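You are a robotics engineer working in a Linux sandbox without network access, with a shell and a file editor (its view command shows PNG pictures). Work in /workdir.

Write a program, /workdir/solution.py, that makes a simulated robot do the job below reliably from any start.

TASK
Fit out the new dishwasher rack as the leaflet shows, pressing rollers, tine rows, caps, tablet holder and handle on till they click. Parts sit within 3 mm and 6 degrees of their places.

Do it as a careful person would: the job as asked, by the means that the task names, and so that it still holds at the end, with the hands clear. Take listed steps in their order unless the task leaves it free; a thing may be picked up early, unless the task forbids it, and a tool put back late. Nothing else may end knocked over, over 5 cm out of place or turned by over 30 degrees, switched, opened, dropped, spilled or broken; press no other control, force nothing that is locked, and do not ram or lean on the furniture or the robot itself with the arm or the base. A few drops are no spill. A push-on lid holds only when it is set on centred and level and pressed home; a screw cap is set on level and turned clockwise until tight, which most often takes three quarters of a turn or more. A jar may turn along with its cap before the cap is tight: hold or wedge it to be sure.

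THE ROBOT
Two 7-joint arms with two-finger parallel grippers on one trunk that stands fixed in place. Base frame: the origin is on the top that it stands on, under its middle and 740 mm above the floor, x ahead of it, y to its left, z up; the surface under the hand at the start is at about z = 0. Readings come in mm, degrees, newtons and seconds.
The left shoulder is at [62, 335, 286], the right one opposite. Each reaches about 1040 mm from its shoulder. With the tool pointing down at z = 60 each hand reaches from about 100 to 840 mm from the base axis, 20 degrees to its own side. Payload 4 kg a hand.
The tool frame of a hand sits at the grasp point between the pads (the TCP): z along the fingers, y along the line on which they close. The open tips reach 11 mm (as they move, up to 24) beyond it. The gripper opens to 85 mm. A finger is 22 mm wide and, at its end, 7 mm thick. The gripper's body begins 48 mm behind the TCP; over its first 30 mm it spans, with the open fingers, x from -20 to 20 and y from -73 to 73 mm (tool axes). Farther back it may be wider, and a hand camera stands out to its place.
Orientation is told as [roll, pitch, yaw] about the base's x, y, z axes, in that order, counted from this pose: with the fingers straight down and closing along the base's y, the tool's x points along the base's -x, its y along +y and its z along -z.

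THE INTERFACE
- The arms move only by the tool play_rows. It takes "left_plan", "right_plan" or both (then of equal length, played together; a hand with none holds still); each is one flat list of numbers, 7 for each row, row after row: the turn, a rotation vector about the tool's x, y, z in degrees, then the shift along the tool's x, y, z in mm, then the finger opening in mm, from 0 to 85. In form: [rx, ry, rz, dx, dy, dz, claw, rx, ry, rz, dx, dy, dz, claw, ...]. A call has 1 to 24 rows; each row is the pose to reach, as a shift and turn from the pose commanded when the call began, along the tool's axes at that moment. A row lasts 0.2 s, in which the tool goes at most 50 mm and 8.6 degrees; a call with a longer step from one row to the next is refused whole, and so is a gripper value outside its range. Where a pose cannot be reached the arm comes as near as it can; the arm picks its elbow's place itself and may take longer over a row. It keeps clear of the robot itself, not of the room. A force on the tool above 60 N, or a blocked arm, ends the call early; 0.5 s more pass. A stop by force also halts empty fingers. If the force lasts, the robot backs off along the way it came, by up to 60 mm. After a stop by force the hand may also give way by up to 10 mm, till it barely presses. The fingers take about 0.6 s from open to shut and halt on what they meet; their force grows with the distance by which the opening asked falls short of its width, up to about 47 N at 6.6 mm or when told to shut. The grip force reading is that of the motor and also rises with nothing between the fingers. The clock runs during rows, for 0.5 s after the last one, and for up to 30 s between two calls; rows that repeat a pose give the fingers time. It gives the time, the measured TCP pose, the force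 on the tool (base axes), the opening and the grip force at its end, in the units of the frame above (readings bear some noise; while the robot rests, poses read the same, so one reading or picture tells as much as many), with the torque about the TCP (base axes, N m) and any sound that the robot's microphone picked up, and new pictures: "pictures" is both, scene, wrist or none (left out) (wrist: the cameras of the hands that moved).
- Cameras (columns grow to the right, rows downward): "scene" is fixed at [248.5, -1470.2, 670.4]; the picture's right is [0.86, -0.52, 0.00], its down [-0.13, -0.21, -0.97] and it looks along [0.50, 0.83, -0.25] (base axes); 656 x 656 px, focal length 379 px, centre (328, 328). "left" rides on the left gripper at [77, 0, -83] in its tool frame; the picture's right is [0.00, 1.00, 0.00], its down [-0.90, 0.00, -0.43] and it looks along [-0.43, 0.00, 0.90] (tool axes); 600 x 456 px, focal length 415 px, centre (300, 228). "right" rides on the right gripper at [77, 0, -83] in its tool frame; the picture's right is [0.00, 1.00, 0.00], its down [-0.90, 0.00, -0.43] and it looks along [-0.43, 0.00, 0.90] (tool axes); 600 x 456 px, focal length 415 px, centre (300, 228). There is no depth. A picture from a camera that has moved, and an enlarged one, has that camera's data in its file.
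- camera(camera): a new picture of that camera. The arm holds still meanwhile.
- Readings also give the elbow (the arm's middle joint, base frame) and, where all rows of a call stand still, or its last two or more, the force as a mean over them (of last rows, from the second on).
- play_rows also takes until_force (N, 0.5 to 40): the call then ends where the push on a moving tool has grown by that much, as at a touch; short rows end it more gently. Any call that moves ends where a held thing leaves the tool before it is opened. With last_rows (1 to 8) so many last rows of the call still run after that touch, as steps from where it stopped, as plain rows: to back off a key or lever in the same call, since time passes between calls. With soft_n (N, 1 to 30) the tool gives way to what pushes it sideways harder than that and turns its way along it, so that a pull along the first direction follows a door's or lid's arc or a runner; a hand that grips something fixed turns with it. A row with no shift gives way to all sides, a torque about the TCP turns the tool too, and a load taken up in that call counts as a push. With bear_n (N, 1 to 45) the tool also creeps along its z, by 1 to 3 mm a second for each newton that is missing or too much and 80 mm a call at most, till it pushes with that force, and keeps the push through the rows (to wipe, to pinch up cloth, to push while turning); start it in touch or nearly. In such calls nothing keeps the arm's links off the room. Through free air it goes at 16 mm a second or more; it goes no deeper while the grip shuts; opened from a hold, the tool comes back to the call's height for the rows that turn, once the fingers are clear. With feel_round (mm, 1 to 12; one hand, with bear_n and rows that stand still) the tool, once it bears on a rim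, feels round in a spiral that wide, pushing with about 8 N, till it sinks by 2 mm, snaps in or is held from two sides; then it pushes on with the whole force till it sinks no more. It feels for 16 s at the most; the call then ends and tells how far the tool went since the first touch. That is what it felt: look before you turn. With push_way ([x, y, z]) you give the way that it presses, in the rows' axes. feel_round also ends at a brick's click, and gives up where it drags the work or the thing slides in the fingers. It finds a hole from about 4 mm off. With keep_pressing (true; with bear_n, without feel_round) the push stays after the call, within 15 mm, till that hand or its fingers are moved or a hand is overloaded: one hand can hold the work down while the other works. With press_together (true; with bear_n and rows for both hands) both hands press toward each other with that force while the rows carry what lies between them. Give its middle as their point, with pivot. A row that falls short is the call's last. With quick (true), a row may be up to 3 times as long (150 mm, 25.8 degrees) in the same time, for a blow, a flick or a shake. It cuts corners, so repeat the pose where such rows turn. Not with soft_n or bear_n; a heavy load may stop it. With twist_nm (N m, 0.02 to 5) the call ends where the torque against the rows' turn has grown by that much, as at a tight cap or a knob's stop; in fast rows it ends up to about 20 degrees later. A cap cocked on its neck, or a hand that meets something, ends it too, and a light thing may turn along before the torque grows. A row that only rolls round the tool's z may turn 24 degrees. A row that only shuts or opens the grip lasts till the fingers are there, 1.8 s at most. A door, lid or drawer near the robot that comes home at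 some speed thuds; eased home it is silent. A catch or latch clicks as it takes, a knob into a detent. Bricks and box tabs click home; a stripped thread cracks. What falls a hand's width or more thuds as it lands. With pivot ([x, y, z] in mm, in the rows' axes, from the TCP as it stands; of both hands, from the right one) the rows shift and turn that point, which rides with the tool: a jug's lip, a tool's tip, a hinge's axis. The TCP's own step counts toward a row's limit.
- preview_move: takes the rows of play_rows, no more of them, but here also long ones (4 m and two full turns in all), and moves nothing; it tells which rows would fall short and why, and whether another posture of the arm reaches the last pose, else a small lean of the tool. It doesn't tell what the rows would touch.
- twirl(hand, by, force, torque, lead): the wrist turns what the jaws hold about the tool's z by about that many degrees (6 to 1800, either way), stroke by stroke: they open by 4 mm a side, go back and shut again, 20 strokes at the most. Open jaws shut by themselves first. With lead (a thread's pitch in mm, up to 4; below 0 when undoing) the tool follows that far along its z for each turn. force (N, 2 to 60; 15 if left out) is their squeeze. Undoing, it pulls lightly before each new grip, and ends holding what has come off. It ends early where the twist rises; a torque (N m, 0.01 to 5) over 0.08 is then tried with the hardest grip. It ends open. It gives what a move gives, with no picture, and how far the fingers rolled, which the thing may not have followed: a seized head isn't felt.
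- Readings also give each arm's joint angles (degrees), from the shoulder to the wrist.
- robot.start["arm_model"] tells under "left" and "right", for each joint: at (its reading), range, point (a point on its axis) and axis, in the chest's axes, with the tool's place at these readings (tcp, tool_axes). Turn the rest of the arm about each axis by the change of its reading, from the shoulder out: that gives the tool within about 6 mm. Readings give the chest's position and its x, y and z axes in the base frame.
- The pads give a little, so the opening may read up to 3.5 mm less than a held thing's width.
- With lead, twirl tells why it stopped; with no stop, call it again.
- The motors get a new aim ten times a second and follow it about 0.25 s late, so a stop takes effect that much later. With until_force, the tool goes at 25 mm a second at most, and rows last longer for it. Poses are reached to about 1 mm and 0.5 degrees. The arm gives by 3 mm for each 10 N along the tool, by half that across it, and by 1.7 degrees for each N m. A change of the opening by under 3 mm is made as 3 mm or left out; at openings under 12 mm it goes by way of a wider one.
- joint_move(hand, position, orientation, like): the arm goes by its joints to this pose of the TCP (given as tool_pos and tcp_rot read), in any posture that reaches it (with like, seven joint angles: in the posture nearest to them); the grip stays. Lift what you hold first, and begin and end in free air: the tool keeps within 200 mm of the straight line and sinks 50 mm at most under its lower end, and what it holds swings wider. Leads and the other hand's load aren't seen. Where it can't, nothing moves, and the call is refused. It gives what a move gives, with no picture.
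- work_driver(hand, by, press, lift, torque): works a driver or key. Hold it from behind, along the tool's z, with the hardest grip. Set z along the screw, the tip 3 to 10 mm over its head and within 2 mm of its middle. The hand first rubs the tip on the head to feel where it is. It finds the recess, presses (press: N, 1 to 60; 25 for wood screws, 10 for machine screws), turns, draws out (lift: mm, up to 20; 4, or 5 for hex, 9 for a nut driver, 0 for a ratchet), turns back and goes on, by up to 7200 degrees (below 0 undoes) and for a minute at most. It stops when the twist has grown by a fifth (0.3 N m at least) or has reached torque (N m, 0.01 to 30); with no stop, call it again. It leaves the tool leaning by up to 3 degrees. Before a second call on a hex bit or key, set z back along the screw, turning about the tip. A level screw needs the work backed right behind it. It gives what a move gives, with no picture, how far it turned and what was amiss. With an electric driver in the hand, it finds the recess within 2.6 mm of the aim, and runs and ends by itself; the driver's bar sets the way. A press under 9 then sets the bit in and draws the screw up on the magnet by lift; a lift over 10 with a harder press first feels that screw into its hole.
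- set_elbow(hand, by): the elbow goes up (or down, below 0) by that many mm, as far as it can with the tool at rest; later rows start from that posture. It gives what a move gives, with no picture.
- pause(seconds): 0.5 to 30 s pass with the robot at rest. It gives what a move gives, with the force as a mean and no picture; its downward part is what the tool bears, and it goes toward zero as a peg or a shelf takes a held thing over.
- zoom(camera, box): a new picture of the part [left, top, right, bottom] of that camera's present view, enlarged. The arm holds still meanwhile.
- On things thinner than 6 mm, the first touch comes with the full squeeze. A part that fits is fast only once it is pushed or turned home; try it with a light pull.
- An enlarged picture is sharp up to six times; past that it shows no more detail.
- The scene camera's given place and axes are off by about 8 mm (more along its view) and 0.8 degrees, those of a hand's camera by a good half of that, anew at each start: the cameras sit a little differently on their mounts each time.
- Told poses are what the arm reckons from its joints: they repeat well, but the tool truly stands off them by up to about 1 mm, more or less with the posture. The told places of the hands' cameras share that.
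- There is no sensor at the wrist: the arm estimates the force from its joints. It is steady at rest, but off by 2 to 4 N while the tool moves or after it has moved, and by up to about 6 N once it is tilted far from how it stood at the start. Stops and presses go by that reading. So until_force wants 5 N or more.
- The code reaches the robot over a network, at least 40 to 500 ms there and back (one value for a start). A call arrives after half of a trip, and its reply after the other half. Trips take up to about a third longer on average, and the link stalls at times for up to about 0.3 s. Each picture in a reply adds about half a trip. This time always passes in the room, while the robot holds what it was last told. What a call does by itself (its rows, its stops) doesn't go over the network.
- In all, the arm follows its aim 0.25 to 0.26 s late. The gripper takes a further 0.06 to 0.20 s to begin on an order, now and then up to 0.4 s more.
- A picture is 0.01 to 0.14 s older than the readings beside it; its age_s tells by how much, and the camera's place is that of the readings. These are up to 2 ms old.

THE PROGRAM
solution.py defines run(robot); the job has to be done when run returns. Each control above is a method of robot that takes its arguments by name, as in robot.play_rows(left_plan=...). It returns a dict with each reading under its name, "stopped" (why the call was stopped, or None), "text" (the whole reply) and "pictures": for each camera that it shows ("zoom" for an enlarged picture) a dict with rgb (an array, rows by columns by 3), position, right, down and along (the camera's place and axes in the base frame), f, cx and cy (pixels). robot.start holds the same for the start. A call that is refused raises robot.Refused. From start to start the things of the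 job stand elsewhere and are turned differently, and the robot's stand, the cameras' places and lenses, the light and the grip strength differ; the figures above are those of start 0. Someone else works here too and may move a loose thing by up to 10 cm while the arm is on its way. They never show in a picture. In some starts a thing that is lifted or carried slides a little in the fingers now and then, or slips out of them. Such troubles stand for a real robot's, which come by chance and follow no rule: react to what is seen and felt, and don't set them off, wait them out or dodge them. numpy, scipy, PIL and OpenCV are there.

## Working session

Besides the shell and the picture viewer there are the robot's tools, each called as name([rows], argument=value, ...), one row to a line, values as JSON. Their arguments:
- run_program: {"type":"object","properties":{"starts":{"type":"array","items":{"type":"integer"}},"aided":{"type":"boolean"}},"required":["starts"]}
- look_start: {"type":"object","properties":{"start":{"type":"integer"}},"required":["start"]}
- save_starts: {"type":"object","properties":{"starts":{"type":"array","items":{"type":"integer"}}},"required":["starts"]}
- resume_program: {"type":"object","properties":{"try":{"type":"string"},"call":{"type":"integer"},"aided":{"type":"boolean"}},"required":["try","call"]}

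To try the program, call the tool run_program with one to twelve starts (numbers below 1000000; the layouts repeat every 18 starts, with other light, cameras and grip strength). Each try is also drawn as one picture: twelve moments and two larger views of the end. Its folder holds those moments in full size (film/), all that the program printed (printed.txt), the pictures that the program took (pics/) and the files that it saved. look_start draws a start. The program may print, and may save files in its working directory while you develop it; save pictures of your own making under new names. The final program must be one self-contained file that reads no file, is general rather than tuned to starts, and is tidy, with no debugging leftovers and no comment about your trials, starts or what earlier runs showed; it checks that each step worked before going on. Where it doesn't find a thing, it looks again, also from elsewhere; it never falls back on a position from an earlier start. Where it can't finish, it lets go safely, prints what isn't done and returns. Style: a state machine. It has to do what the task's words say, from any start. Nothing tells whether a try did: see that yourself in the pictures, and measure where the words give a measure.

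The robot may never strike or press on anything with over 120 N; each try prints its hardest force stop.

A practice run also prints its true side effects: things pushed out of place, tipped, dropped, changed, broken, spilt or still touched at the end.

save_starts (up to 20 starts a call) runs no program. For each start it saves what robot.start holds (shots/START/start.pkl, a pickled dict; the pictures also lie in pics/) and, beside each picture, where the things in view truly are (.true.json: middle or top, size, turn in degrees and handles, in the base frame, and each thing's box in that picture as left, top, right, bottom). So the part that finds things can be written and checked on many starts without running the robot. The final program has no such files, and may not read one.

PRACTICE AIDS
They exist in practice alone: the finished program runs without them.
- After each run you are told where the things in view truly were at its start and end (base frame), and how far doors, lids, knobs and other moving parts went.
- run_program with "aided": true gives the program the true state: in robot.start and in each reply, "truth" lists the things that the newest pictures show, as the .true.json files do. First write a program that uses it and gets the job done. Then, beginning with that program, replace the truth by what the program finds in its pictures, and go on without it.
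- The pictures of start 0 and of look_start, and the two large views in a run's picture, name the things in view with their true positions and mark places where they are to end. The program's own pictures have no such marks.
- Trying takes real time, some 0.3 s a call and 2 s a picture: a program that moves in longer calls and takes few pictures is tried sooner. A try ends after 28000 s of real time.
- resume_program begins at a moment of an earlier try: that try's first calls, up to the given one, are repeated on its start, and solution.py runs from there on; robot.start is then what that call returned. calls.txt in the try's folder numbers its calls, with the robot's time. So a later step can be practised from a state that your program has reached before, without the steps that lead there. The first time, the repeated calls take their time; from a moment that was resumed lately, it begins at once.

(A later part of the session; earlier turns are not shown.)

```bash
cd /workdir && cat src/60_planning* src/70_hand*
```

```text
# ---------------------------------------------------------------- planning a part's way

MOST_TILT, MOST_SLANT, ROOMY = 70.0, 40.0, 6.0
ENTRY, HOVER = 25.0, 60.0
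DETOUR, DEAD_END, WORST = 5.0, 15.0, 60.0


class Terrain:
    """The heights of the things round a spot, each widened by a margin.

    What lies under a thing counts as taken, so a pose that has room can be reached from straight above.
    """

    def __init__(self, bodies, centre, radius, cell, margin=0.0):
        self.corner, self.cell = np.array([centre[0] - radius, centre[1] - radius, 0], np.float32), cell
        heights = np.zeros((round(2 * radius / cell),) * 2, np.float32)
        hulls = np.vstack([apply(body.pose, body.shape.blocks) for body in bodies])
        for hull in hulls[np.argsort(hulls[..., 2].max(1))]:
            corners = np.round((hull - self.corner)[:, 1::-1] / cell * 16).astype(np.int32)
            cv2.fillConvexPoly(heights, cv2.convexHull(corners), float(hull[:, 2].max()), cv2.LINE_8, 4)
        self.heights = cv2.dilate(heights, disc(margin / cell))

    def look_up(self, grid, points):
        index = ((points - self.corner) / self.cell + 0.5).astype(np.int32)
        return grid[tuple(np.clip(index[..., k], 0, n - 1) for k, n in enumerate(grid.shape))]

    def above(self, points):
        return points[..., 2] - self.look_up(self.heights, points)

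    def beside(self, level):
        """For each cell, the distance to the nearest thing that rises above a level and above the trays' floors."""
        free = (self.heights <= max(level, TRAY_FLOOR + 1)).astype(np.uint8)
        return cv2.distanceTransform(free, cv2.DIST_L2, cv2.DIST_MASK_PRECISE) * self.cell

    def distances(self):
        squares, layers = [], []
        for level in np.arange(0, min(self.heights.max(), 150) + ROOMY + 2, self.cell):
            squares = [np.minimum(self.beside(level), ROOMY) ** 2, *squares[:int(ROOMY / self.cell)]]
            layers.append(np.sqrt(np.min([s + (k * self.cell) ** 2 for k, s in enumerate(squares)], 0)).astype(np.float16))
        return np.stack(layers, -1)

    def room(self, points):
        return self.look_up(self.distances, points)


def bench_terrain(bodies, margin):
    return Terrain(bodies, BENCH_AXES @ (650, 0, 0), 750, 4.0, margin)


def way_out(tool):
    """The direction in which the open fingers leave a part: upward, along the pads."""
    return unit(Z - tool[2, 1] * tool[:3, 1])


class Site:
    """The surroundings of a spot, and the room that the hand has there."""

    def __init__(self, bodies, spot):
        self.bodies, self.fine, self.coarse = bodies, Terrain(bodies, spot, 140, 1.0), bench_terrain(bodies, 10)

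    def tip_height(self, tools, gap):
        return self.fine.above(placed(tools, finger_corners(gap, 4))).min(1)

    def finger_room(self, tools, gap, count=None):
        points, slack = finger_points(gap)
        return (self.fine.room(placed(tools, points[:count])) - slack[:count]).min(1)

    def tightness(self, tools, shut, gap):
        """The cost of what the arm and the hand lack in room at these poses; infinite where they don't fit."""
        tests = [
            (lambda t: np.minimum(self.tip_height(t, shut), self.tip_height(t, gap)), 1.0, 2.5, 1.0),
            (lambda t: self.finger_room(t, gap, 150), 0.9, 0.9, 0.0),
            (lambda t: np.minimum(postures(t, self.bodies)[1], postures(pose(HOVER * Z) @ t)[1]), 3.0, 20.0, 0.08),
            (lambda t: self.coarse.above(placed(t, PALM_POINTS)).min(1), 4.0, 14.0, 0.12),
            (lambda t: self.finger_room(t, gap), 0.9, 4.5, 0.8)]
        cost, left = np.zeros(len(tools)), np.arange(len(tools))
        for measure, least, ample, weight in tests:
            if len(left):
                found = np.concatenate([measure(tools[left[k:k + 500]]) for k in range(0, len(left), 500)])
                cost[left] += np.where(found < least, np.inf, weight * np.maximum(ample - found, 0))
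                left = left[found >= least]
        return cost

    def opening(self, where, grip, hold, shape):
        """The opening that leaves the fingers most play on their way in and out, or None if none is free."""
        tool = where @ grip
        offsets = [k * way_out(tool) for k in (0, 3, 6, 10, 15, 20, ENTRY)]
        tools = np.array([shifted(tool, by) for by in offsets + [offsets[-1] + k * Z for k in (10, 20, 30)]])
        options = []
        for gap in {min(hold.gap + extra, int(OPEN)) for extra in range(0, 13, 2)}:
            own = shape.room(placed(inverse(where) @ tools, finger_points(gap)[0]), ROOMY).min()
            if self.tip_height(tool[None], gap)[0] > 0.9:
                options.append((min(own + 0.6, self.finger_room(tools, gap).min()), -gap))
        room, gap = max(options, default=(0, 0))
        return -gap if room > 0.45 else None


class Station:
    """The poses at a site in any of which a part may be taken up or set down, and what a grip costs there.

    On a seat the tool should stand more upright, and fingers without play would pull the part off again as they leave.
    """

    def __init__(self, site, poses, extra=0.0, is_seat=False):
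        self.site, self.poses, self.is_seat = site, np.array(poses), is_seat
        self.extra = (np.zeros(len(poses)) + extra).astype(np.float32)

    def leanings(self, grips):
        """For each pose and grip, the cost of the tool's tilt and of the slant of the line on which it closes."""
        up = self.poses[:, 2, :3].astype(np.float32)
        tilt = np.degrees(np.arccos(np.clip(-up @ grips[:, :3, 2].T.astype(np.float32), -1, 1)))
        slant = np.degrees(np.arcsin(np.clip(np.abs(up @ grips[:, :3, 1].T.astype(np.float32)), 0, 1)))
        cost = (1.5 if self.is_seat else 0.8) * (tilt / 45) ** 2 + 0.12 * slant + self.extra[:, None]
        cost += 0.4 * (np.maximum(tilt - 61, 0) + np.maximum(slant - 26, 0))
        return np.where((tilt < MOST_TILT) & (slant < MOST_SLANT), cost, np.inf)

    def costs(self, grips, hold, budget):
        """For each grip of a hold, its least cost here within its budget, and the number of the pose that has it."""
        cost = self.leanings(grips) + (2 * DEAD_END if self.is_seat and not hold.has_play else 0)
        cost[cost > budget] = np.inf
        i, j = np.nonzero(np.isfinite(cost))
        cost[i, j] += self.site.tightness(self.poses[i] @ grips[j], hold.shut, hold.gap)
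        return cost.min(0), cost.argmin(0)


class Plan:
    """How a part gets from where it is to its next place: the grip, and the pose and the opening at both ends."""

    def __init__(self, cost, hold, grip, start, end, gaps):
        self.cost, self.hold, self.grip, self.start, self.end = cost, hold, grip, start, end
        (self.start_gap, self.end_gap), self.is_seating = gaps, False


def best_plan(kind, start, end, worst, shunned=()):
    """The cheapest plan from one station to another, or None; grips near those that are shunned cost more."""
    grips, own, holds = kind.grips
    own = own + sum(3.5 * (np.abs(grips - grip)[:, :3] < [0.25, 0.25, 0.25, 5]).all((1, 2)) for grip in shunned)
    least = np.zeros((2, len(grips)))
    for k in range(0, len(grips), 2000):
        least[:, k:k + 2000] = [station.leanings(grips[k:k + 2000]).min(0) for station in (start, end)]
    bound = own + least.sum(0)
    order, best = np.argsort(bound), None
    for k in range(0, np.isfinite(bound).sum(), 120):
        batch = order[k:k + 120][bound[order[k:k + 120]] < worst - 0.3]
        options = []
        for number in set(holds[batch]):
            chosen = batch[holds[batch] == number]
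            taking, first = start.costs(grips[chosen], kind.holds[number], worst - own[chosen] - least[1, chosen])
            setting, last = end.costs(grips[chosen], kind.holds[number], worst - own[chosen] - taking)
            options += zip(own[chosen] + taking + setting, chosen, first, last)
        for cost, index, first, last in sorted(options)[:8]:
            if cost < worst:
                hold, grip, poses = kind.holds[holds[index]], grips[index], (start.poses[first], end.poses[last])
                gaps = [station.site.opening(where, grip, hold, kind.shape) for station, where in zip((start, end), poses)]
                if all(gaps):
                    best, worst = Plan(cost, hold, grip, *poses, gaps), cost
    return best


def free_spots(scene, part, most):
    """Spots with room round them where a part can be set down, within easy reach and far from each other."""
    terrain = bench_terrain(scene.bodies([part]), 0)
    cells = np.argwhere(np.ones_like(terrain.heights, bool)[::3, ::3]) * 3
    spots = terrain.corner + np.column_stack([cells * terrain.cell, terrain.heights[tuple(cells.T)]])
    on_map = (spots @ BENCH_AXES)[:, :2]
    edge = np.minimum(on_map - BENCH_LOW, BENCH_HIGH - 210 - on_map).min(1)
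    low, high, tall = (terrain.look_up(terrain.beside(level), spots) - part.shape.reach for level in (0, TRAY_RIM + 1, 100))
    span = np.linalg.norm(spots[:, :2] - SHOULDER[:2], axis=1)
    score = (np.minimum(low, 25) + 0.5 * np.minimum(high, 90) + 0.3 * np.minimum(tall, 220) + 0.5 * np.minimum(edge, 130)
             - 0.2 * np.maximum(np.abs(span - 490) - 60, 0) - 0.02 * np.linalg.norm(spots - part.middle(), axis=1)
             + 15 * (spots[:, 2] > 0))
    score[(low < 20 - 0.6 * part.shape.reach) | (edge < part.shape.reach + 40)] = -np.inf
    chosen = []
    while len(chosen) < most and np.isfinite(score.max()):
        chosen.append(spots[score.argmax()])
        score[np.linalg.norm(spots - chosen[-1], axis=1) < 110] = -np.inf
    return chosen


def resting_station(site, kind, rest, spot, yaws, extras=0.0):
    """A station with a part at rest on a spot at any of the yaws, each of which may cost something extra."""
    spins = kind.spins if abs(rest[2, 2]) < 0.9 else [np.eye(4)]
    poses = np.array([kind.resting(rest, yaw, spot) for yaw in yaws])
    extras = np.where(site.fine.room(placed(poses, kind.shape.skin)).min(1) < ROOMY, np.inf, extras)
    return Station(site, [where @ spin for where in poses for spin in spins], extra=np.repeat(extras, len(spins)))


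def plan_rest(kind, start, home, site, spot, number, worst, shunned):
    """A plan to set a part down in one of its rests, turned so that it can be taken on from there."""
    rest, yaws = kind.rests[number], range(0, 360, 30 if number else 15)
    plan = best_plan(kind, start, resting_station(site, kind, rest, spot, yaws), worst, shunned)
    if not plan or number == 0:
        return plan
    onward = [home, resting_station(site, kind, kind.rests[number - 1], spot, range(0, 360, 30), DETOUR)]
    extras = []
    for yaw in yaws:
        stop = resting_station(site, kind, rest, spot, [yaw])
        plans = [best_plan(kind, stop, station, DEAD_END) for station in onward]
        extras.append(min([p.cost for p in plans if p], default=DEAD_END + 0.02 * norm(spot - SHOULDER)))
    return best_plan(kind, start, resting_station(site, kind, rest, spot, yaws, extras), worst, shunned)


def plan_onward(scene, part, hold, grip, seat=None):
    """A plan for a part that is held already: to its seat if one is given and can be reached, else to a free spot."""
    kind, bodies = part.kind, scene.bodies()
    stations = [] if seat is None else [Station(Site(bodies, seat[:3, 3]), seat @ kind.spins, is_seat=True)]
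    for spot in free_spots(scene, part, 3):
        site = Site(bodies, spot)
        stations += [resting_station(site, kind, rest, spot, range(0, 360, 15), DETOUR * (number + 2))
                     for number, rest in enumerate(kind.rests)]
    options = [(*station.costs(grip[None], hold, np.inf), station) for station in stations]
    (cost,), (index,), station = min(options, key=lambda option: option[0][0], default=([np.inf], [0], None))
    if not np.isfinite(cost):
        return None
    gap = station.site.opening(station.poses[index], grip, hold, kind.shape) or hold.gap
    plan = Plan(cost, hold, grip, None, station.poses[index], (gap, gap))
    plan.is_seating = station.is_seat
    return plan


def plan_move(scene, part, seat, shunned=(), ignored=()):
    """The next move of a part: to its seat if that is easy, else to a free spot from where it will be easier."""
    kind, bodies = part.kind, scene.bodies([part, *ignored])
    start = Station(Site(bodies, part.middle()), part.pose @ kind.spins)
    home = Station(Site(bodies, seat[:3, 3]), seat @ kind.spins, is_seat=True)
    best = best_plan(kind, start, home, WORST, shunned)
    if best:
        best.is_seating = True
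    sites = [(spot, Site(bodies, spot)) for spot in free_spots(scene, part, 3)]
    for number in range(kind.nearest_rest(part.pose)[0] + 1):
        for spot, site in sites:
            budget = (best.cost if best else WORST) - DETOUR
            plan = budget > 2 and plan_rest(kind, start, home, site, spot, number, budget, shunned)
            if plan:
                best, plan.cost = plan, plan.cost + DETOUR
    return best


def plan_touch(scene, part, spot, gap, most_tilt, joints):
    """The tool's pose at which the fingertips rest on a spot on top of a part, and whether the hand has room there."""
    tools = []
    for yaw, tilt in itertools.product(range(0, 360, 15), range(-most_tilt, most_tilt + 1, 8)):
        axes = turn(Z, yaw) @ turn(Y, tilt) @ POINTING_DOWN
        tools.append(pose(spot - axes @ (-np.sign(tilt) * (PAD_WIDTH / 2 - 2), 0, finger_tip(gap)), axes))
    tools = np.array(tools)
    cost = Site([*scene.bodies([part]), part], spot).tightness(pose(6 * Z) @ tools, gap, gap)
    best = (np.minimum(cost, 99) + 40 * (1 + tools[:, 2, 2]) + 0.005 * np.abs(postures(tools)[0] - joints).max(1)).argmin()
    return tools[best], np.isfinite(cost[best])


def plan_drag(scene, part):
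    """The spot on top of a part by which it can be dragged, and the shift that takes it to where it has more room."""
    skin, middle = part.skin(), part.middle()
    terrain = Terrain(scene.bodies([part]), middle, 140, 1.0)
    free = np.minimum(terrain.beside(skin[:, 2].min() + 2), 30)

    def gain(shift):
        rooms = [terrain.look_up(free, skin + share * shift) for share in (0.25, 0.5, 0.75, 1)]
        return rooms[-1].mean() - 100 * sum((room < 1).mean() for room in rooms) - 0.1 * norm(middle + shift - SHOULDER)

    shifts = [turn(Z, yaw) @ X * length for yaw in range(0, 360, 15) for length in (15, 35)]
    return skin[(skin[:, 2] - 0.7 * np.linalg.norm((skin - middle)[:, :2], axis=1)).argmax()], max(shifts, key=gain)


# ---------------------------------------------------------------- moving about and looking

CLEARANCE, HEADROOM = 20.0, 102.0
LONGEST_LEG = np.array([45, 45, 45, 45, 50, 45, 100])
GRIPPED = np.array([0.8, 0.4, 0.8, 0.7, 2, 1.5])
SLID = np.array([4, 0.5, 4, 3, 12, 6])


class Stuck(Exception):
    """The job cannot go on."""


class Slipped(Exception):
    """The part has left the fingers."""


class Blocked(Exception):
    """The hand or the arm has met something on its way."""


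class Hand(Arm):
    """The left arm with its camera. It keeps clear of what the scene knows, and may hold a part."""

    def __init__(self, robot):
        self.scene, self.held, self.aims = None, None, []
        super().__init__(robot, "left")
        self.camera = Camera(inverse(self.tool) @ picture_pose(robot.start["pictures"]["left"]))

    def read(self, reply):
        super().read(reply)
        if self.held and self.width < self.gap + 1.0:
            raise Slipped

    def picture(self):
        return View(self.robot.camera(camera="left")["pictures"]["left"], self.camera, self.width, self.held)

    def has_slid(self, view, hold):
        """Measures how the part sits in the fingers, and tells whether that has changed.

        Gloss and shade can hide some of a part, and much of a cap, so its colour where none should be counts most.
        """
        held, before, others = self.held, self.held.anchor, self.scene.near(self.tool[:3, 3], 0)
        if view.shows(held, others) < 0.4 * view.shows(held, ()):
            held.support = FAINT
            return False

        def tried(where, spread, reaches):
            held.expect(where, spread)
            fit([view], [held], others, reaches)
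            return merit(held, [view], others), copy.copy(held)

        steady, starts = tried(before, GRIPPED, (1.5, 0.6))[1], [before]
        if steady.support < FAINT:
            pivot, down = apply(before, hold.middle), -self.tool[2, :3] * [1, 0, 1]
            starts += [pose(pivot + sunk * down, turn(Y, angle)) @ pose(-pivot) @ before
                       for sunk in (-7, 0, 7, 14) for angle in range(-96, 97, 16)]
        moved = max((tried(where, SLID, (6, 3, 1.2, 0.6)) for where in starts), key=lambda found: found[0])[1]
        scale = view.f / view.project(apply(view.tool, steady.middle()))[1]
        beyond = view.covered([moved]) & ~view.covered([steady, view.foreground[0]], 0.7 * scale)
        area = view.suits(held.shape.colour)[beyond].sum() / scale ** 2
        gain = 0.1 if area > 10 else 1.0 if held.kind is CAP else 0.18
        slid = moved.support > max(steady.support + gain, FAINT) and moved.support * moved.seen > 0.9 * steady.support * steady.seen
        best = moved if slid else steady
        held.support, held.pose, held.anchor = best.support, best.pose, best.pose if slid else before
        return slid

    def lack(self, tools, least=0.0):
        """How much higher the hand and its load have to be, at each pose, to clear what is known and a least height."""
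        points = [PALM_POINTS[::2], finger_corners(round(self.width))]
        if self.held:
            points.append(apply(self.held.pose, self.held.shape.corners[:, ::2]).reshape(-1, 3))
        points = placed(tools, np.vstack(points).astype(np.float32))
        room = bench_terrain(self.scene.bodies(), CLEARANCE).above(points) if self.scene else points[..., 2] - LEAFLET_SIZE[1]
        return np.maximum(np.maximum(CLEARANCE - room, least - points[..., 2]).max(1), 0)

    def above(self, tool, least=0.0):
        """The pose straight above a pose, by at least so much, at which the hand is clear of things."""
        return within_reach(shifted(tool, max(least, self.lack(tool[None])[0]) * Z))

    def travel(self, target):
        """Goes by its joints to above a pose, higher than any part can stand, and gently down from there."""
        end = postures(target[None])[0][0]
        legs = 1 + int((np.abs(end - self.joints) / LONGEST_LEG).max())
        joints = np.linspace(self.joints, end, 12 * legs + 1)
        tools = np.array([self.tool, *map(tool_at, joints[1:-1]), target])
        lack, ticks = self.lack(tools, HEADROOM), np.arange(len(tools))
        lifts = lack + maximum_filter1d(lack - np.interp(ticks, ticks[::12], lack[::12]), 25)
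        way = [within_reach(shifted(tool, lift * Z)) for tool, lift in zip(tools[::12], lifts[::12])]
        if lifts[0] > 3 and not self.move(way[0]) and self.stopped:
            raise Blocked
        if not all(self.swing(tool, like) for tool, like in zip(way[1:], joints[12::12])):
            raise Blocked
        if apart(self.tool, target)[0] > 3 and not self.creep(target):
            raise Blocked

    def creep(self, *targets, step=5.0, force=TOUCH):
        """Moves slowly, and stops at a touch; tells whether it got through untouched."""
        return self.move(*targets, step=step, until_force=force)

    def look(self, spot, toward, distance, down=None, part=None):
        """A picture of a spot from about this direction and distance; down is where its lower edge should lie.

        A viewpoint that was not reached stays among the aims, and is avoided from then on.
        """
        ways = [unit(toward)] + [turn(Z, a) @ turn(Y, tilt) @ -Z for tilt in range(10, 60, 12) for a in range(0, 360, 30)]
        eyes, costs = [], []
        for way in ways:
            cost = angle_between(way, toward)
            if part:
                things = [(b.shape, b.pose) for b in self.scene.near(spot, 0) if b is not part]
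                cost += 100 * hidden_from(spot - distance * way, part.skin()[::7], things).mean()
            for roll in range(0, 360, 15):
                axes = frame_along(way) @ turn(Z, roll)
                for farther in (0, 40, 90):
                    eyes.append(pose(spot - (distance + farther) * way, axes))
                    costs.append(cost + 0.25 * farther + (0 if down is None else 0.4 * angle_between(axes[:, 1], down)))
        tools = np.array(eyes) @ inverse(self.camera.mount)
        joints, ease = postures(tools, self.scene.tall if self.scene else ())
        costs = np.array(costs) + 0.06 * np.abs(joints - self.joints).max(1) + 0.5 * np.maximum(15 - ease, 0) + 1000 * (ease < 3)
        costs += sum(60 * (np.abs(tools - aim)[:, :3] < [0.4, 0.4, 0.4, 60]).all((1, 2)) for aim in self.aims)
        order = np.argsort(costs)[:800]
        lack = self.lack(tools[order])
        best = (costs[order] + 5 * lack + 0.12 * self.lack(tools[order], HEADROOM)).argmin()
        self.aims.append(tools[order[best]])
        self.travel(shifted(self.aims[-1], lack[best] * Z))
        self.aims.pop()
        return self.picture()
```

```bash
cd /workdir && cat src/50_arm* src/20_models* src/35_finding*
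```

```text
# ---------------------------------------------------------------- the arm

SHOULDER = np.array([60.0, 330.0, 285.7])
UPPER_ARM, FOREARM, HAND, REACH = 420.8, 314.4, 309.5, 726.0
LINK_RADIUS, BULGE = 49.0, 28.0
POINTING_DOWN = np.diag([-1.0, 1.0, -1.0])
FLANGE = np.diag([-1.0, -1.0, 1.0])
CLICK, TOUCH = "snap", 7.0


def tool_at(joints):
    """The left tool's pose at these joint angles."""
    upper = turn(Z, -joints[0]) @ turn(Y, joints[1])
    fore = upper @ turn(Z, joints[2]) @ turn(Y, joints[3])
    hand = fore @ turn(Z, joints[4]) @ turn(Y, joints[5]) @ turn(Z, joints[6])
    return pose(SHOULDER + UPPER_ARM * upper[:, 2] + FOREARM * fore[:, 2] + HAND * hand[:, 2], hand @ FLANGE)


def wrist_at(tools):
    """Where the wrist is at the tool's poses, from the shoulder."""
    return tools[..., :3, 3] - HAND * tools[..., :3, 2] - SHOULDER


def within_reach(tool):
    """The pose, drawn level toward the shoulder as far as the arm needs that."""
    wrist = wrist_at(tool)
    most = math.sqrt(max(REACH ** 2 - wrist[2] ** 2, 0))
    return shifted(tool, wrist * [1, 1, 0] * min(most / max(norm(wrist[:2]), 1) - 1, 0))


def postures(tools, bodies=()):
    """For each of the tool's poses: the joint angles with the elbow up, and the arm's ease.

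    That is how far the joints are from any limit, and the links from the wall and from a leaflet among the bodies.
    """
    wrist = wrist_at(tools)
    span, azimuth = np.linalg.norm(wrist, axis=1), np.arctan2(wrist[:, 1], wrist[:, 0])
    elbow = np.arccos(np.clip((span ** 2 - UPPER_ARM ** 2 - FOREARM ** 2) / (2 * UPPER_ARM * FOREARM), -1, 1))
    lean = (np.arctan2(np.hypot(wrist[:, 0], wrist[:, 1]), wrist[:, 2])
            - np.arctan2(FOREARM * np.sin(elbow), UPPER_ARM + FOREARM * np.cos(elbow)))
    fore = Rotation.from_euler("ZY", np.column_stack([azimuth, lean + elbow])).as_matrix()
    hand = fore.transpose(0, 2, 1) @ tools[:, :3, :3] @ FLANGE
    sign = np.where(hand[:, 0, 2] < -0.1 * np.abs(hand[:, 1, 2]), -1, 1)
    joints = np.degrees(np.column_stack([
        -azimuth, lean, 0 * lean, elbow, np.arctan2(sign * hand[:, 1, 2], sign * hand[:, 0, 2]),
        sign * np.arccos(np.clip(hand[:, 2, 2], -1, 1)), np.arctan2(sign * hand[:, 2, 1], -sign * hand[:, 2, 0])]))
    ease = [REACH + 3 - span, (span - 262) / 2, 111 - np.abs(joints[:, 5]), 162 - np.abs(joints[:, 6]), 100 - np.abs(joints[:, 0])]
    middle = wrist - FOREARM * fore[:, :, 2]
    axis = [share * middle for share in np.geomspace(0.15, 1, 10)]
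    axis += [point + BULGE * fore[:, :, 1] for point in axis]
    axis += [middle + share * (wrist - middle) + side * BULGE * fore[:, :, 1] for share in np.linspace(0, 1, 6) for side in (-1, 1)]
    ease += [BACK_WALL - LINK_RADIUS - (SHOULDER + point) @ ACROSS for point in axis[-12:]]
    for leaflet in (body for body in bodies if body.shape is LEAFLET):
        ease += [leaflet.distance(SHOULDER + point) - LINK_RADIUS for point in axis]
    return joints, np.min(ease, axis=0)


def steps_between(start, end, step):
    distance, angle = apart(end, start)
    n = max(1, math.ceil(max(distance / step, angle / min(8.0, step / 3))))
    return [nudged(start, difference(end, start) * (k + 1) / n) for k in range(n)]


class Arm:
    """An arm's readings and moves. Each move is reckoned from where the tool is measured to be."""

    def __init__(self, robot, side):
        self.robot, self.side, self.gap, self.heard = robot, side, OPEN, ""
        self.read(robot.start)
        self.idle = self.force

    def read(self, reply):
        angles = Rotation.from_euler("xyz", reply[self.side + "_tcp_rot"], degrees=True)
        self.tool = pose(reply[self.side + "_tool_pos"], angles.as_matrix() @ POINTING_DOWN)
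        self.force = np.array(reply[self.side + "_wrist_force"], float)
        self.joints = np.array(reply[self.side + "_joint angles"], float)
        self.width, self.squeeze = reply[self.side + "_finger_gap"], reply[self.side + "_grip_force"]
        self.stopped = reply.get("stopped")
        self.heard += str(reply.get("heard") or "")

    def play(self, poses, **options):
        back, rows = inverse(self.tool), []
        for step in (back @ p for p in poses):
            rows += [*np.degrees(turn_vector(step[:3, :3])), *step[:3, 3], self.gap]
        self.read(self.robot.play_rows(**{self.side + "_plan": [float(v) for v in rows]}, **options))

    def move(self, *targets, step=45.0, **options):
        """Goes through the targets in straight lines, and tells whether it came to the last."""
        while True:
            rows = [(k, p) for k, target in enumerate(targets)
                    for p in steps_between(targets[k - 1] if k else self.tool, target, step)]
            rows.append(rows[-1])
            self.play([p for _, p in rows[:24]], **options)
            distance, angle = apart(self.tool, rows[:24][-1][1])
            if self.stopped or distance > 8 or angle > 3:
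                return False
            if len(rows) <= 25:
                return True
            targets = targets[rows[24][0]:]

    def swing(self, target, joints):
        """Goes to a pose by a joint move, in the posture nearest to these angles, and tells whether it came there."""
        angles = Rotation.from_matrix(target[:3, :3] @ POINTING_DOWN).as_euler("xyz", degrees=True)
        try:
            self.read(self.robot.joint_move(
                hand=self.side, position=target[:3, 3].tolist(), orientation=angles.tolist(), like=joints.tolist()))
        except self.robot.Refused:
            return self.move(target)
        return not self.stopped

    def settle(self, target):
        """Takes out what a move has left of the way to the target; so short a move tends to overshoot."""
        for _ in range(2):
            if max(apart(self.tool, target)) > 0.4:
                self.move(nudged(self.tool, 0.55 * difference(target, self.tool)), step=10.0)

    def shift(self, by, **options):
        return self.move(shifted(self.tool, by), **options)

    def grip(self, gap):
        self.gap = float(np.clip(gap, 0, OPEN))
        self.play([self.tool])

    def feel(self):
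        """Bears down lightly and feels round till what the hand holds sinks in."""
        self.play([self.tool] * 2, bear_n=12.0, feel_round=4.0, push_way=(-self.tool[2, :3]).tolist())

    def touch(self, depth, step=1.5):
        """Goes straight down by this much at most, till the hand or its load touches."""
        self.idle = self.force
        self.shift(-depth * Z, step=step, until_force=TOUCH)

    def press(self, most, lowest):
        """After a touch, presses harder step by step and yields sideways, till a click or a limit; then lets up."""
        give = 0.15 * (Z + self.tool[2, 2] * self.tool[:3, 2])
        for _ in range(14):
            load = self.force - self.idle
            if CLICK not in self.heard and load[2] < most and self.tool[2, 3] > lowest:
                self.shift(0.1 * load * [1, 1, 0] - np.clip(most + 1 - load[2], 3, 9) * give)
        for _ in range(2):
            load = self.force - self.idle
            if load[2] > 6:
                self.shift(0.1 * load * [1, 1, 0] + 1.2 * (load[2] - 2) * give)


# ---------------------------------------------------------------- what the things look like

ROLLER_PEGS = [(x, y, 10) for x in (-152, 152) for y in (-66, 66)]
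ROW_PLACES = [(-45, y, 10) for y in (-66, -22, 22, 66)]
PRONG_TOPS = [(-122 + 34 * k, 104, 88) for k in range(6)]
CUP_PEG, POCKET, HANDLE_PLACE = (92, -62, 10), (92, 36, 10), (0, -105, 52)
TRAY_SIZE, TRAY_FLOOR, TRAY_RIM, TRAY_WALL = np.array([248.0, 308.0]), 4.0, 12.7, 4.0
LEAFLET_SIZE, LEAFLET_LEAN = (410.0, 294.0), 26.0
BENCH_AXES = turn(Z, 45)
ALONG, ACROSS = BENCH_AXES[:, 0], BENCH_AXES[:, 1]
BENCH_LOW, BENCH_HIGH, BACK_WALL = np.array([0.0, -350.0]), np.array([1300.0, 330.0]), 430.0


def rack_shape():
    s = Shape("grey", 4.0)
    for x in (-107, 17):
        s.box((x, 0, 4.9), (13.7, 208, 9.8))
        for _, y, z in ROW_PLACES:
            s.post((x, y, z), 4, 9, 1)
    for x, y, z in ROLLER_PEGS:
        inner, outer = (126, 160) if x > 0 else (-113.8, -160)
        s.box(((inner + outer) / 2, y, 5), (abs(outer - inner), 14, 10))
        s.post((x, y, z), 4, 10, 1)
    s.box((93, 0, 5), (66, 208, 10))
    s.post(CUP_PEG, 5, 8, 1)
    s.box((0, -105, 48), (90, 14, 8))
    for side in (-1, 1):
        s.box((POCKET[0] + side * 30.85, POCKET[1], 14), (3.2, 108.4, 8))
        s.box((POCKET[0], POCKET[1] + side * 52.6, 14), (58.5, 3.2, 8))
        s.post(np.add(HANDLE_PLACE, side * 34 * X), 4, 9, 1)
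        s.rod((-126, side * 104, 48), (126, side * 104, 48), 2.1)
        s.rod((side * 132, -98, 48), (side * 132, 98, 48), 2.1)
    for x, y, z in PRONG_TOPS:
        s.post((x, y, 48), 3, z - 48, 0.8)
    for y in (-88, -44, 0, 44, 88):
        s.rod((-122, y, 5.6), (60, y, 5.6), 1.7)
    for x in (-77.6, -44.6, -11.6, 45.2):
        s.rod((x, -96, 5.6), (x, 96, 5.6), 1.7)
    blocks = copy.deepcopy(s)
    for side in (-1, 1):
        blocks.box((0, side * 101, 25), (266, 10, 50))
        blocks.box((side * 128.5, 0, 25), (11, 210, 50))
    return s.finish(blocks)


def tray_shape():
    s = Shape("green", 8.0)
    s.box((0, 0, TRAY_RIM / 2), (*TRAY_SIZE, TRAY_RIM), 2.5, corner=11)
    blocks = Shape("green", 40.0)
    blocks.box((0, 0, TRAY_FLOOR / 2), (*TRAY_SIZE, TRAY_FLOOR))
    for side in (-1, 1):
        x, y = side * (TRAY_SIZE - TRAY_WALL) / 2
        blocks.box((x, 0, TRAY_RIM / 2), (TRAY_WALL, TRAY_SIZE[1], TRAY_RIM))
        blocks.box((0, y, TRAY_RIM / 2), (TRAY_SIZE[0], TRAY_WALL, TRAY_RIM))
    return s.finish(blocks)


def leaflet_shape():
    """The board, which leans back from its foot along the x axis, toward y."""
    s = Shape("white", 12.0)
    axes = turn(X, -LEAFLET_LEAN)
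    s.box(axes @ (0, 1.5, LEAFLET_SIZE[1] / 2), (LEAFLET_SIZE[0], 3, LEAFLET_SIZE[1]), axes=axes)
    blocks = Shape("white", 60.0)
    for _, y, z in spaced(0, LEAFLET_SIZE[1] + 10, 15)[:, None] * axes[:, 2]:
        blocks.box((0, y + 52, z / 2), (LEAFLET_SIZE[0] + 10, 120, z))
    return s.finish(blocks)


def robot_feet_shape():
    s = Shape("white", 12.0)
    s.post((60, 330, 0), 50, 340)
    s.post((60, -330, 0), 50, 340)
    s.post((0, 0, 0), 70, 170)
    return s.finish()


def roller_shape():
    s = Shape("black", 1.5)
    s.post((0, 0, 7), 8.5, 26, 2)
    for side in (-1, 1):
        s.post((-7, side * 22, 12), 12, 14, 0.8, X, 0.8)
        s.box((0, side * 10, 13.5), (7, 6, 9))
        for face in (-X, X):
            s.dot(7.4 * face + (0, side * 22, 12), face, 4.3)
    return s.finish()


def row_shape():
    s = Shape("white", 2.0)
    s.box((0, 0, 6.5), (112, 14, 13), 0.8)
    s.box((0, 0, 23.25), (26, 12, 24.5), 1.2)
    for side in (-1, 1):
        s.post((side * 62, 0, 0), 8.5, 15, 2)
        for x, z in ((26, 13), (44, 13), (62, 14.9)):
            s.post((side * x, 0, z), 2.25, 52 - z, 0.7)
    return s.finish()


def cap_shape():
    s = Shape("red", 1.5)
    s.post((0, 0, 0), 7, 19, 2)
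    s.mark((0, 0, 0), -Z, 3.9, True)
    s.mark((0, 0, 19), Z, 3.9, False)
    return s.finish()


def cup_shape():
    s = Shape("orange", 2.0)
    s.post((0, 0, 0), 19, 27.7)
    s.circle((0, 0, 27.7), Z, 15.6)
    for out in (X, Y, -X, -Y):
        s.mark(14.5 * out + 27.7 * Z, Z, 3.2, True)
        s.mark(14.5 * out, -Z, 3.2, False)
    return s.finish()


def basket_shape():
    s = Shape("blue", 3.0)
    s.box((0, 0, 31), (56, 100, 62), 0.8, corner=4)
    s.mark((0, 0, 62), Z, 26.5, True)
    s.mark((0, 0, 0), -Z, 26.5, False)
    return s.finish()


def divider_shape():
    s = Shape("yellow", 3.0)
    s.box((0, 0, 27.5), (3, 91, 55), 0.5)
    s.box((0, 0, 27.5), (47, 3, 55), 0.5)
    s.post((0, 0, 53), 8, 29, 2)
    return s.finish()


def handle_shape():
    s = Shape("teal", 2.0)
    s.box((0, 0, 10), (56, 14, 20), 1.2)
    for side in (-1, 1):
        s.post((side * 34, 0, 0), 8.5, 22, 2)
        s.mark((side * 34, 0, 0), -Z, 5.0, True)
        s.mark((side * 34, 0, 22), Z, 5.0, False)
    return s.finish()


OPEN, PAD_WIDTH, PAD_LENGTH, PAD_THICKNESS = 85.0, 22.0, 37.5, 7.3


def finger_tip(gap):
    """How far the fingers reach beyond the TCP: they swing forward as they close."""
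    return math.sqrt(57.5 ** 2 - (gap / 2 - 5.6) ** 2) - 34.0


@functools.cache
def finger_shape(gap):
    """The fingers in the tool frame: the pads first, then what backs them, then their links."""
    s = Shape("black", 2.0)
    tip, inside = finger_tip(gap), gap / 2

    def link(side, start, end, width, thickness):
        start, end = np.array([0, side * start[0], start[1]]), np.array([0, side * end[0], end[1]])
        along = unit(end - start)
        s.box((start + end) / 2, (width, thickness, norm(end - start)), axes=np.column_stack([X, np.cross(along, X), along]))

    for side in (-1, 1):
        s.box((0, side * (inside + PAD_THICKNESS / 2), tip - PAD_LENGTH / 2), (PAD_WIDTH, PAD_THICKNESS, PAD_LENGTH))
    for side in (-1, 1):
        link(side, (inside + 5.5, tip - 7.5), (inside + 11, tip - 13.5), 14, 5)
        link(side, (inside + 9.5, tip - 12), (inside + 9.5, tip - 40), 15, 7)
    s.spacing = 7.0
    for side in (-1, 1):
        link(side, (inside + 3, tip - 46), (inside + 31, tip - 47), 28, 15)
        link(side, (inside + 24, tip - 45), (59, -78 - 0.15 * gap), 28, 14)
        link(side, (inside + 8, tip - 41), (13, -82), 38, 12)
    return s.finish()


@functools.cache
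def finger_points(gap):
    """Points on the fingers that stand for them in a test for room, the tips first, and the slack round each."""
    shape = finger_shape(gap)
    slack = np.where(np.arange(len(shape.skin)) < sum(len(shape.surface(k)) for k in range(6)), 0.0, 1.5)
    order = [k for k in np.argsort(-shape.skin[:, 2]) if shape.skin[k, 2] > -85]
    return shape.skin[order].astype(np.float32), slack[order].astype(np.float32)


def finger_corners(gap, pieces=None):
    return finger_shape(gap).corners[:pieces, ::4].reshape(-1, 3).astype(np.float32)


def palm_shape():
    """The rest of the hand: the gripper's body, the camera on its stalk, the block opposite, and the wrist."""
    s = Shape("black", 9.0)
    s.box((0, 0, -76), (42, 56, 56))
    s.box((0, 0, -87), (42, 130, 36))
    s.box((82.5, 0, -94.5), (26, 26, 26), axes=turn(Y, -25.5))
    s.rod((75, 0, -102), (36, 0, -120), 6)
    s.box((-41, 0, -100), (26, 34, 36))
    s.spacing = 13.0
    s.box((55, 0, -148), (46, 60, 24))
    s.rod((0, 0, -98), (0, 0, -150), 39)
    s.rod((0, 0, -150), (0, 0, -330), 47)
    return s.finish()


RACK, TRAY, LEAFLET, ROBOT_FEET = rack_shape(), tray_shape(), leaflet_shape(), robot_feet_shape()
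PALM_POINTS = palm_shape().skin.astype(np.float32)


# ---------------------------------------------------------------- finding the large things

MAP_CELL = 2.5
STANDING = np.array([20, 20, 0.4, 0.15, 0.15, 8])


def standing(where):
    """The nearest pose that stands flat on the bench."""
    return pose(where[:3, 3] * [1, 1, 0], turn(Z, heading(where[:3, 0])))


def bench_map(views, colour, height):
    """How well each spot of the bench, as the views show it at this height, suits a colour."""
    ticks = [np.arange(low - 250, high + 250, MAP_CELL) for low, high in zip(BENCH_LOW, BENCH_HIGH)]
    spots = np.stack([*np.meshgrid(*ticks), np.full((len(ticks[1]), len(ticks[0])), height)], -1) @ BENCH_AXES.T
    total, count = 0.0, 0.3
    for view in views:
        pixels = view.project(spots)[0].astype(np.float32)
        clear = (~view.covered(view.foreground, 4)).astype(np.float32)
        total = total + cv2.remap(view.suits(colour) * clear, pixels, None, cv2.INTER_LINEAR)
        count = count + cv2.remap(clear, pixels, None, cv2.INTER_LINEAR)
    return (total / count).astype(np.float32), spots


def likely_places(views, colour, height, footprint, yaws, blur, most):
    """The poses on the bench at which a footprint, given as convex pieces, matches the views best."""
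    evidence, spots = bench_map(views, colour, height)
    half = int((np.linalg.norm(footprint[..., :2], axis=-1).max() + 3 * blur) / MAP_CELL)
    evidence = cv2.copyMakeBorder(evidence, *[half] * 4, cv2.BORDER_CONSTANT)
    peaks = []
    for yaw in yaws:
        stencil = silhouette((footprint @ turn(Z, yaw).T)[..., :2] / MAP_CELL + half, (2 * half + 1,) * 2)
        score = match_outline(evidence, stencil, blur / MAP_CELL) * on_bench(spots)
        for _ in range(2):
            _, best, _, (column, row) = cv2.minMaxLoc(score)
            peaks.append((best, pose(spots[row, column] * [1, 1, 0], BENCH_AXES @ turn(Z, yaw))))
            cv2.circle(score, (column, row), half, 0, -1)
    places = []
    for _, where in sorted(peaks, key=lambda peak: -peak[0]):
        if len(places) < most and all(apart(where, other) > (80, 0) or apart(where, other)[1] > 30 for other in places):
            places.append(where)
    return places


def fitted(name, shape, places, views, others=(), reaches=(10, 4, 1.5)):
    """A body at each of these places after a fit, the best supported first."""
    bodies = [Body(name, shape, where, STANDING) for where in places]
    for body in bodies:
        fit(views, [body], others, reaches)
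    return sorted(bodies, key=lambda body: -body.support)


def find_rack(views, others=()):
    low = RACK.corners[RACK.corners[..., 2].max(1) < 21]
    places = likely_places(views, "grey", 8.0, low, range(0, 360, 4), 9.0, 4)
    return fitted("rack", RACK, places, views, others, (6, 3, 1.5))[0]


def find_trays(views):
    places = likely_places(views, "green", TRAY_RIM, TRAY.corners, range(-90, 90, 3), 15.0, 4)
    trays = []
    for tray in fitted("tray", TRAY, places, views):
        if tray.support > 0.5 and all(apart(tray.pose, other.pose)[0] > 200 for other in trays):
            trays.append(tray)
    return trays


def find_leaflet(views):
    places = likely_places(views, "white", 15.0, LEAFLET.corners * [1.05, 1, 1], range(-30, 31, 3), 20.0, 2)
    return fitted("leaflet", LEAFLET, places, views, (), (30, 12, 4))[0]
```

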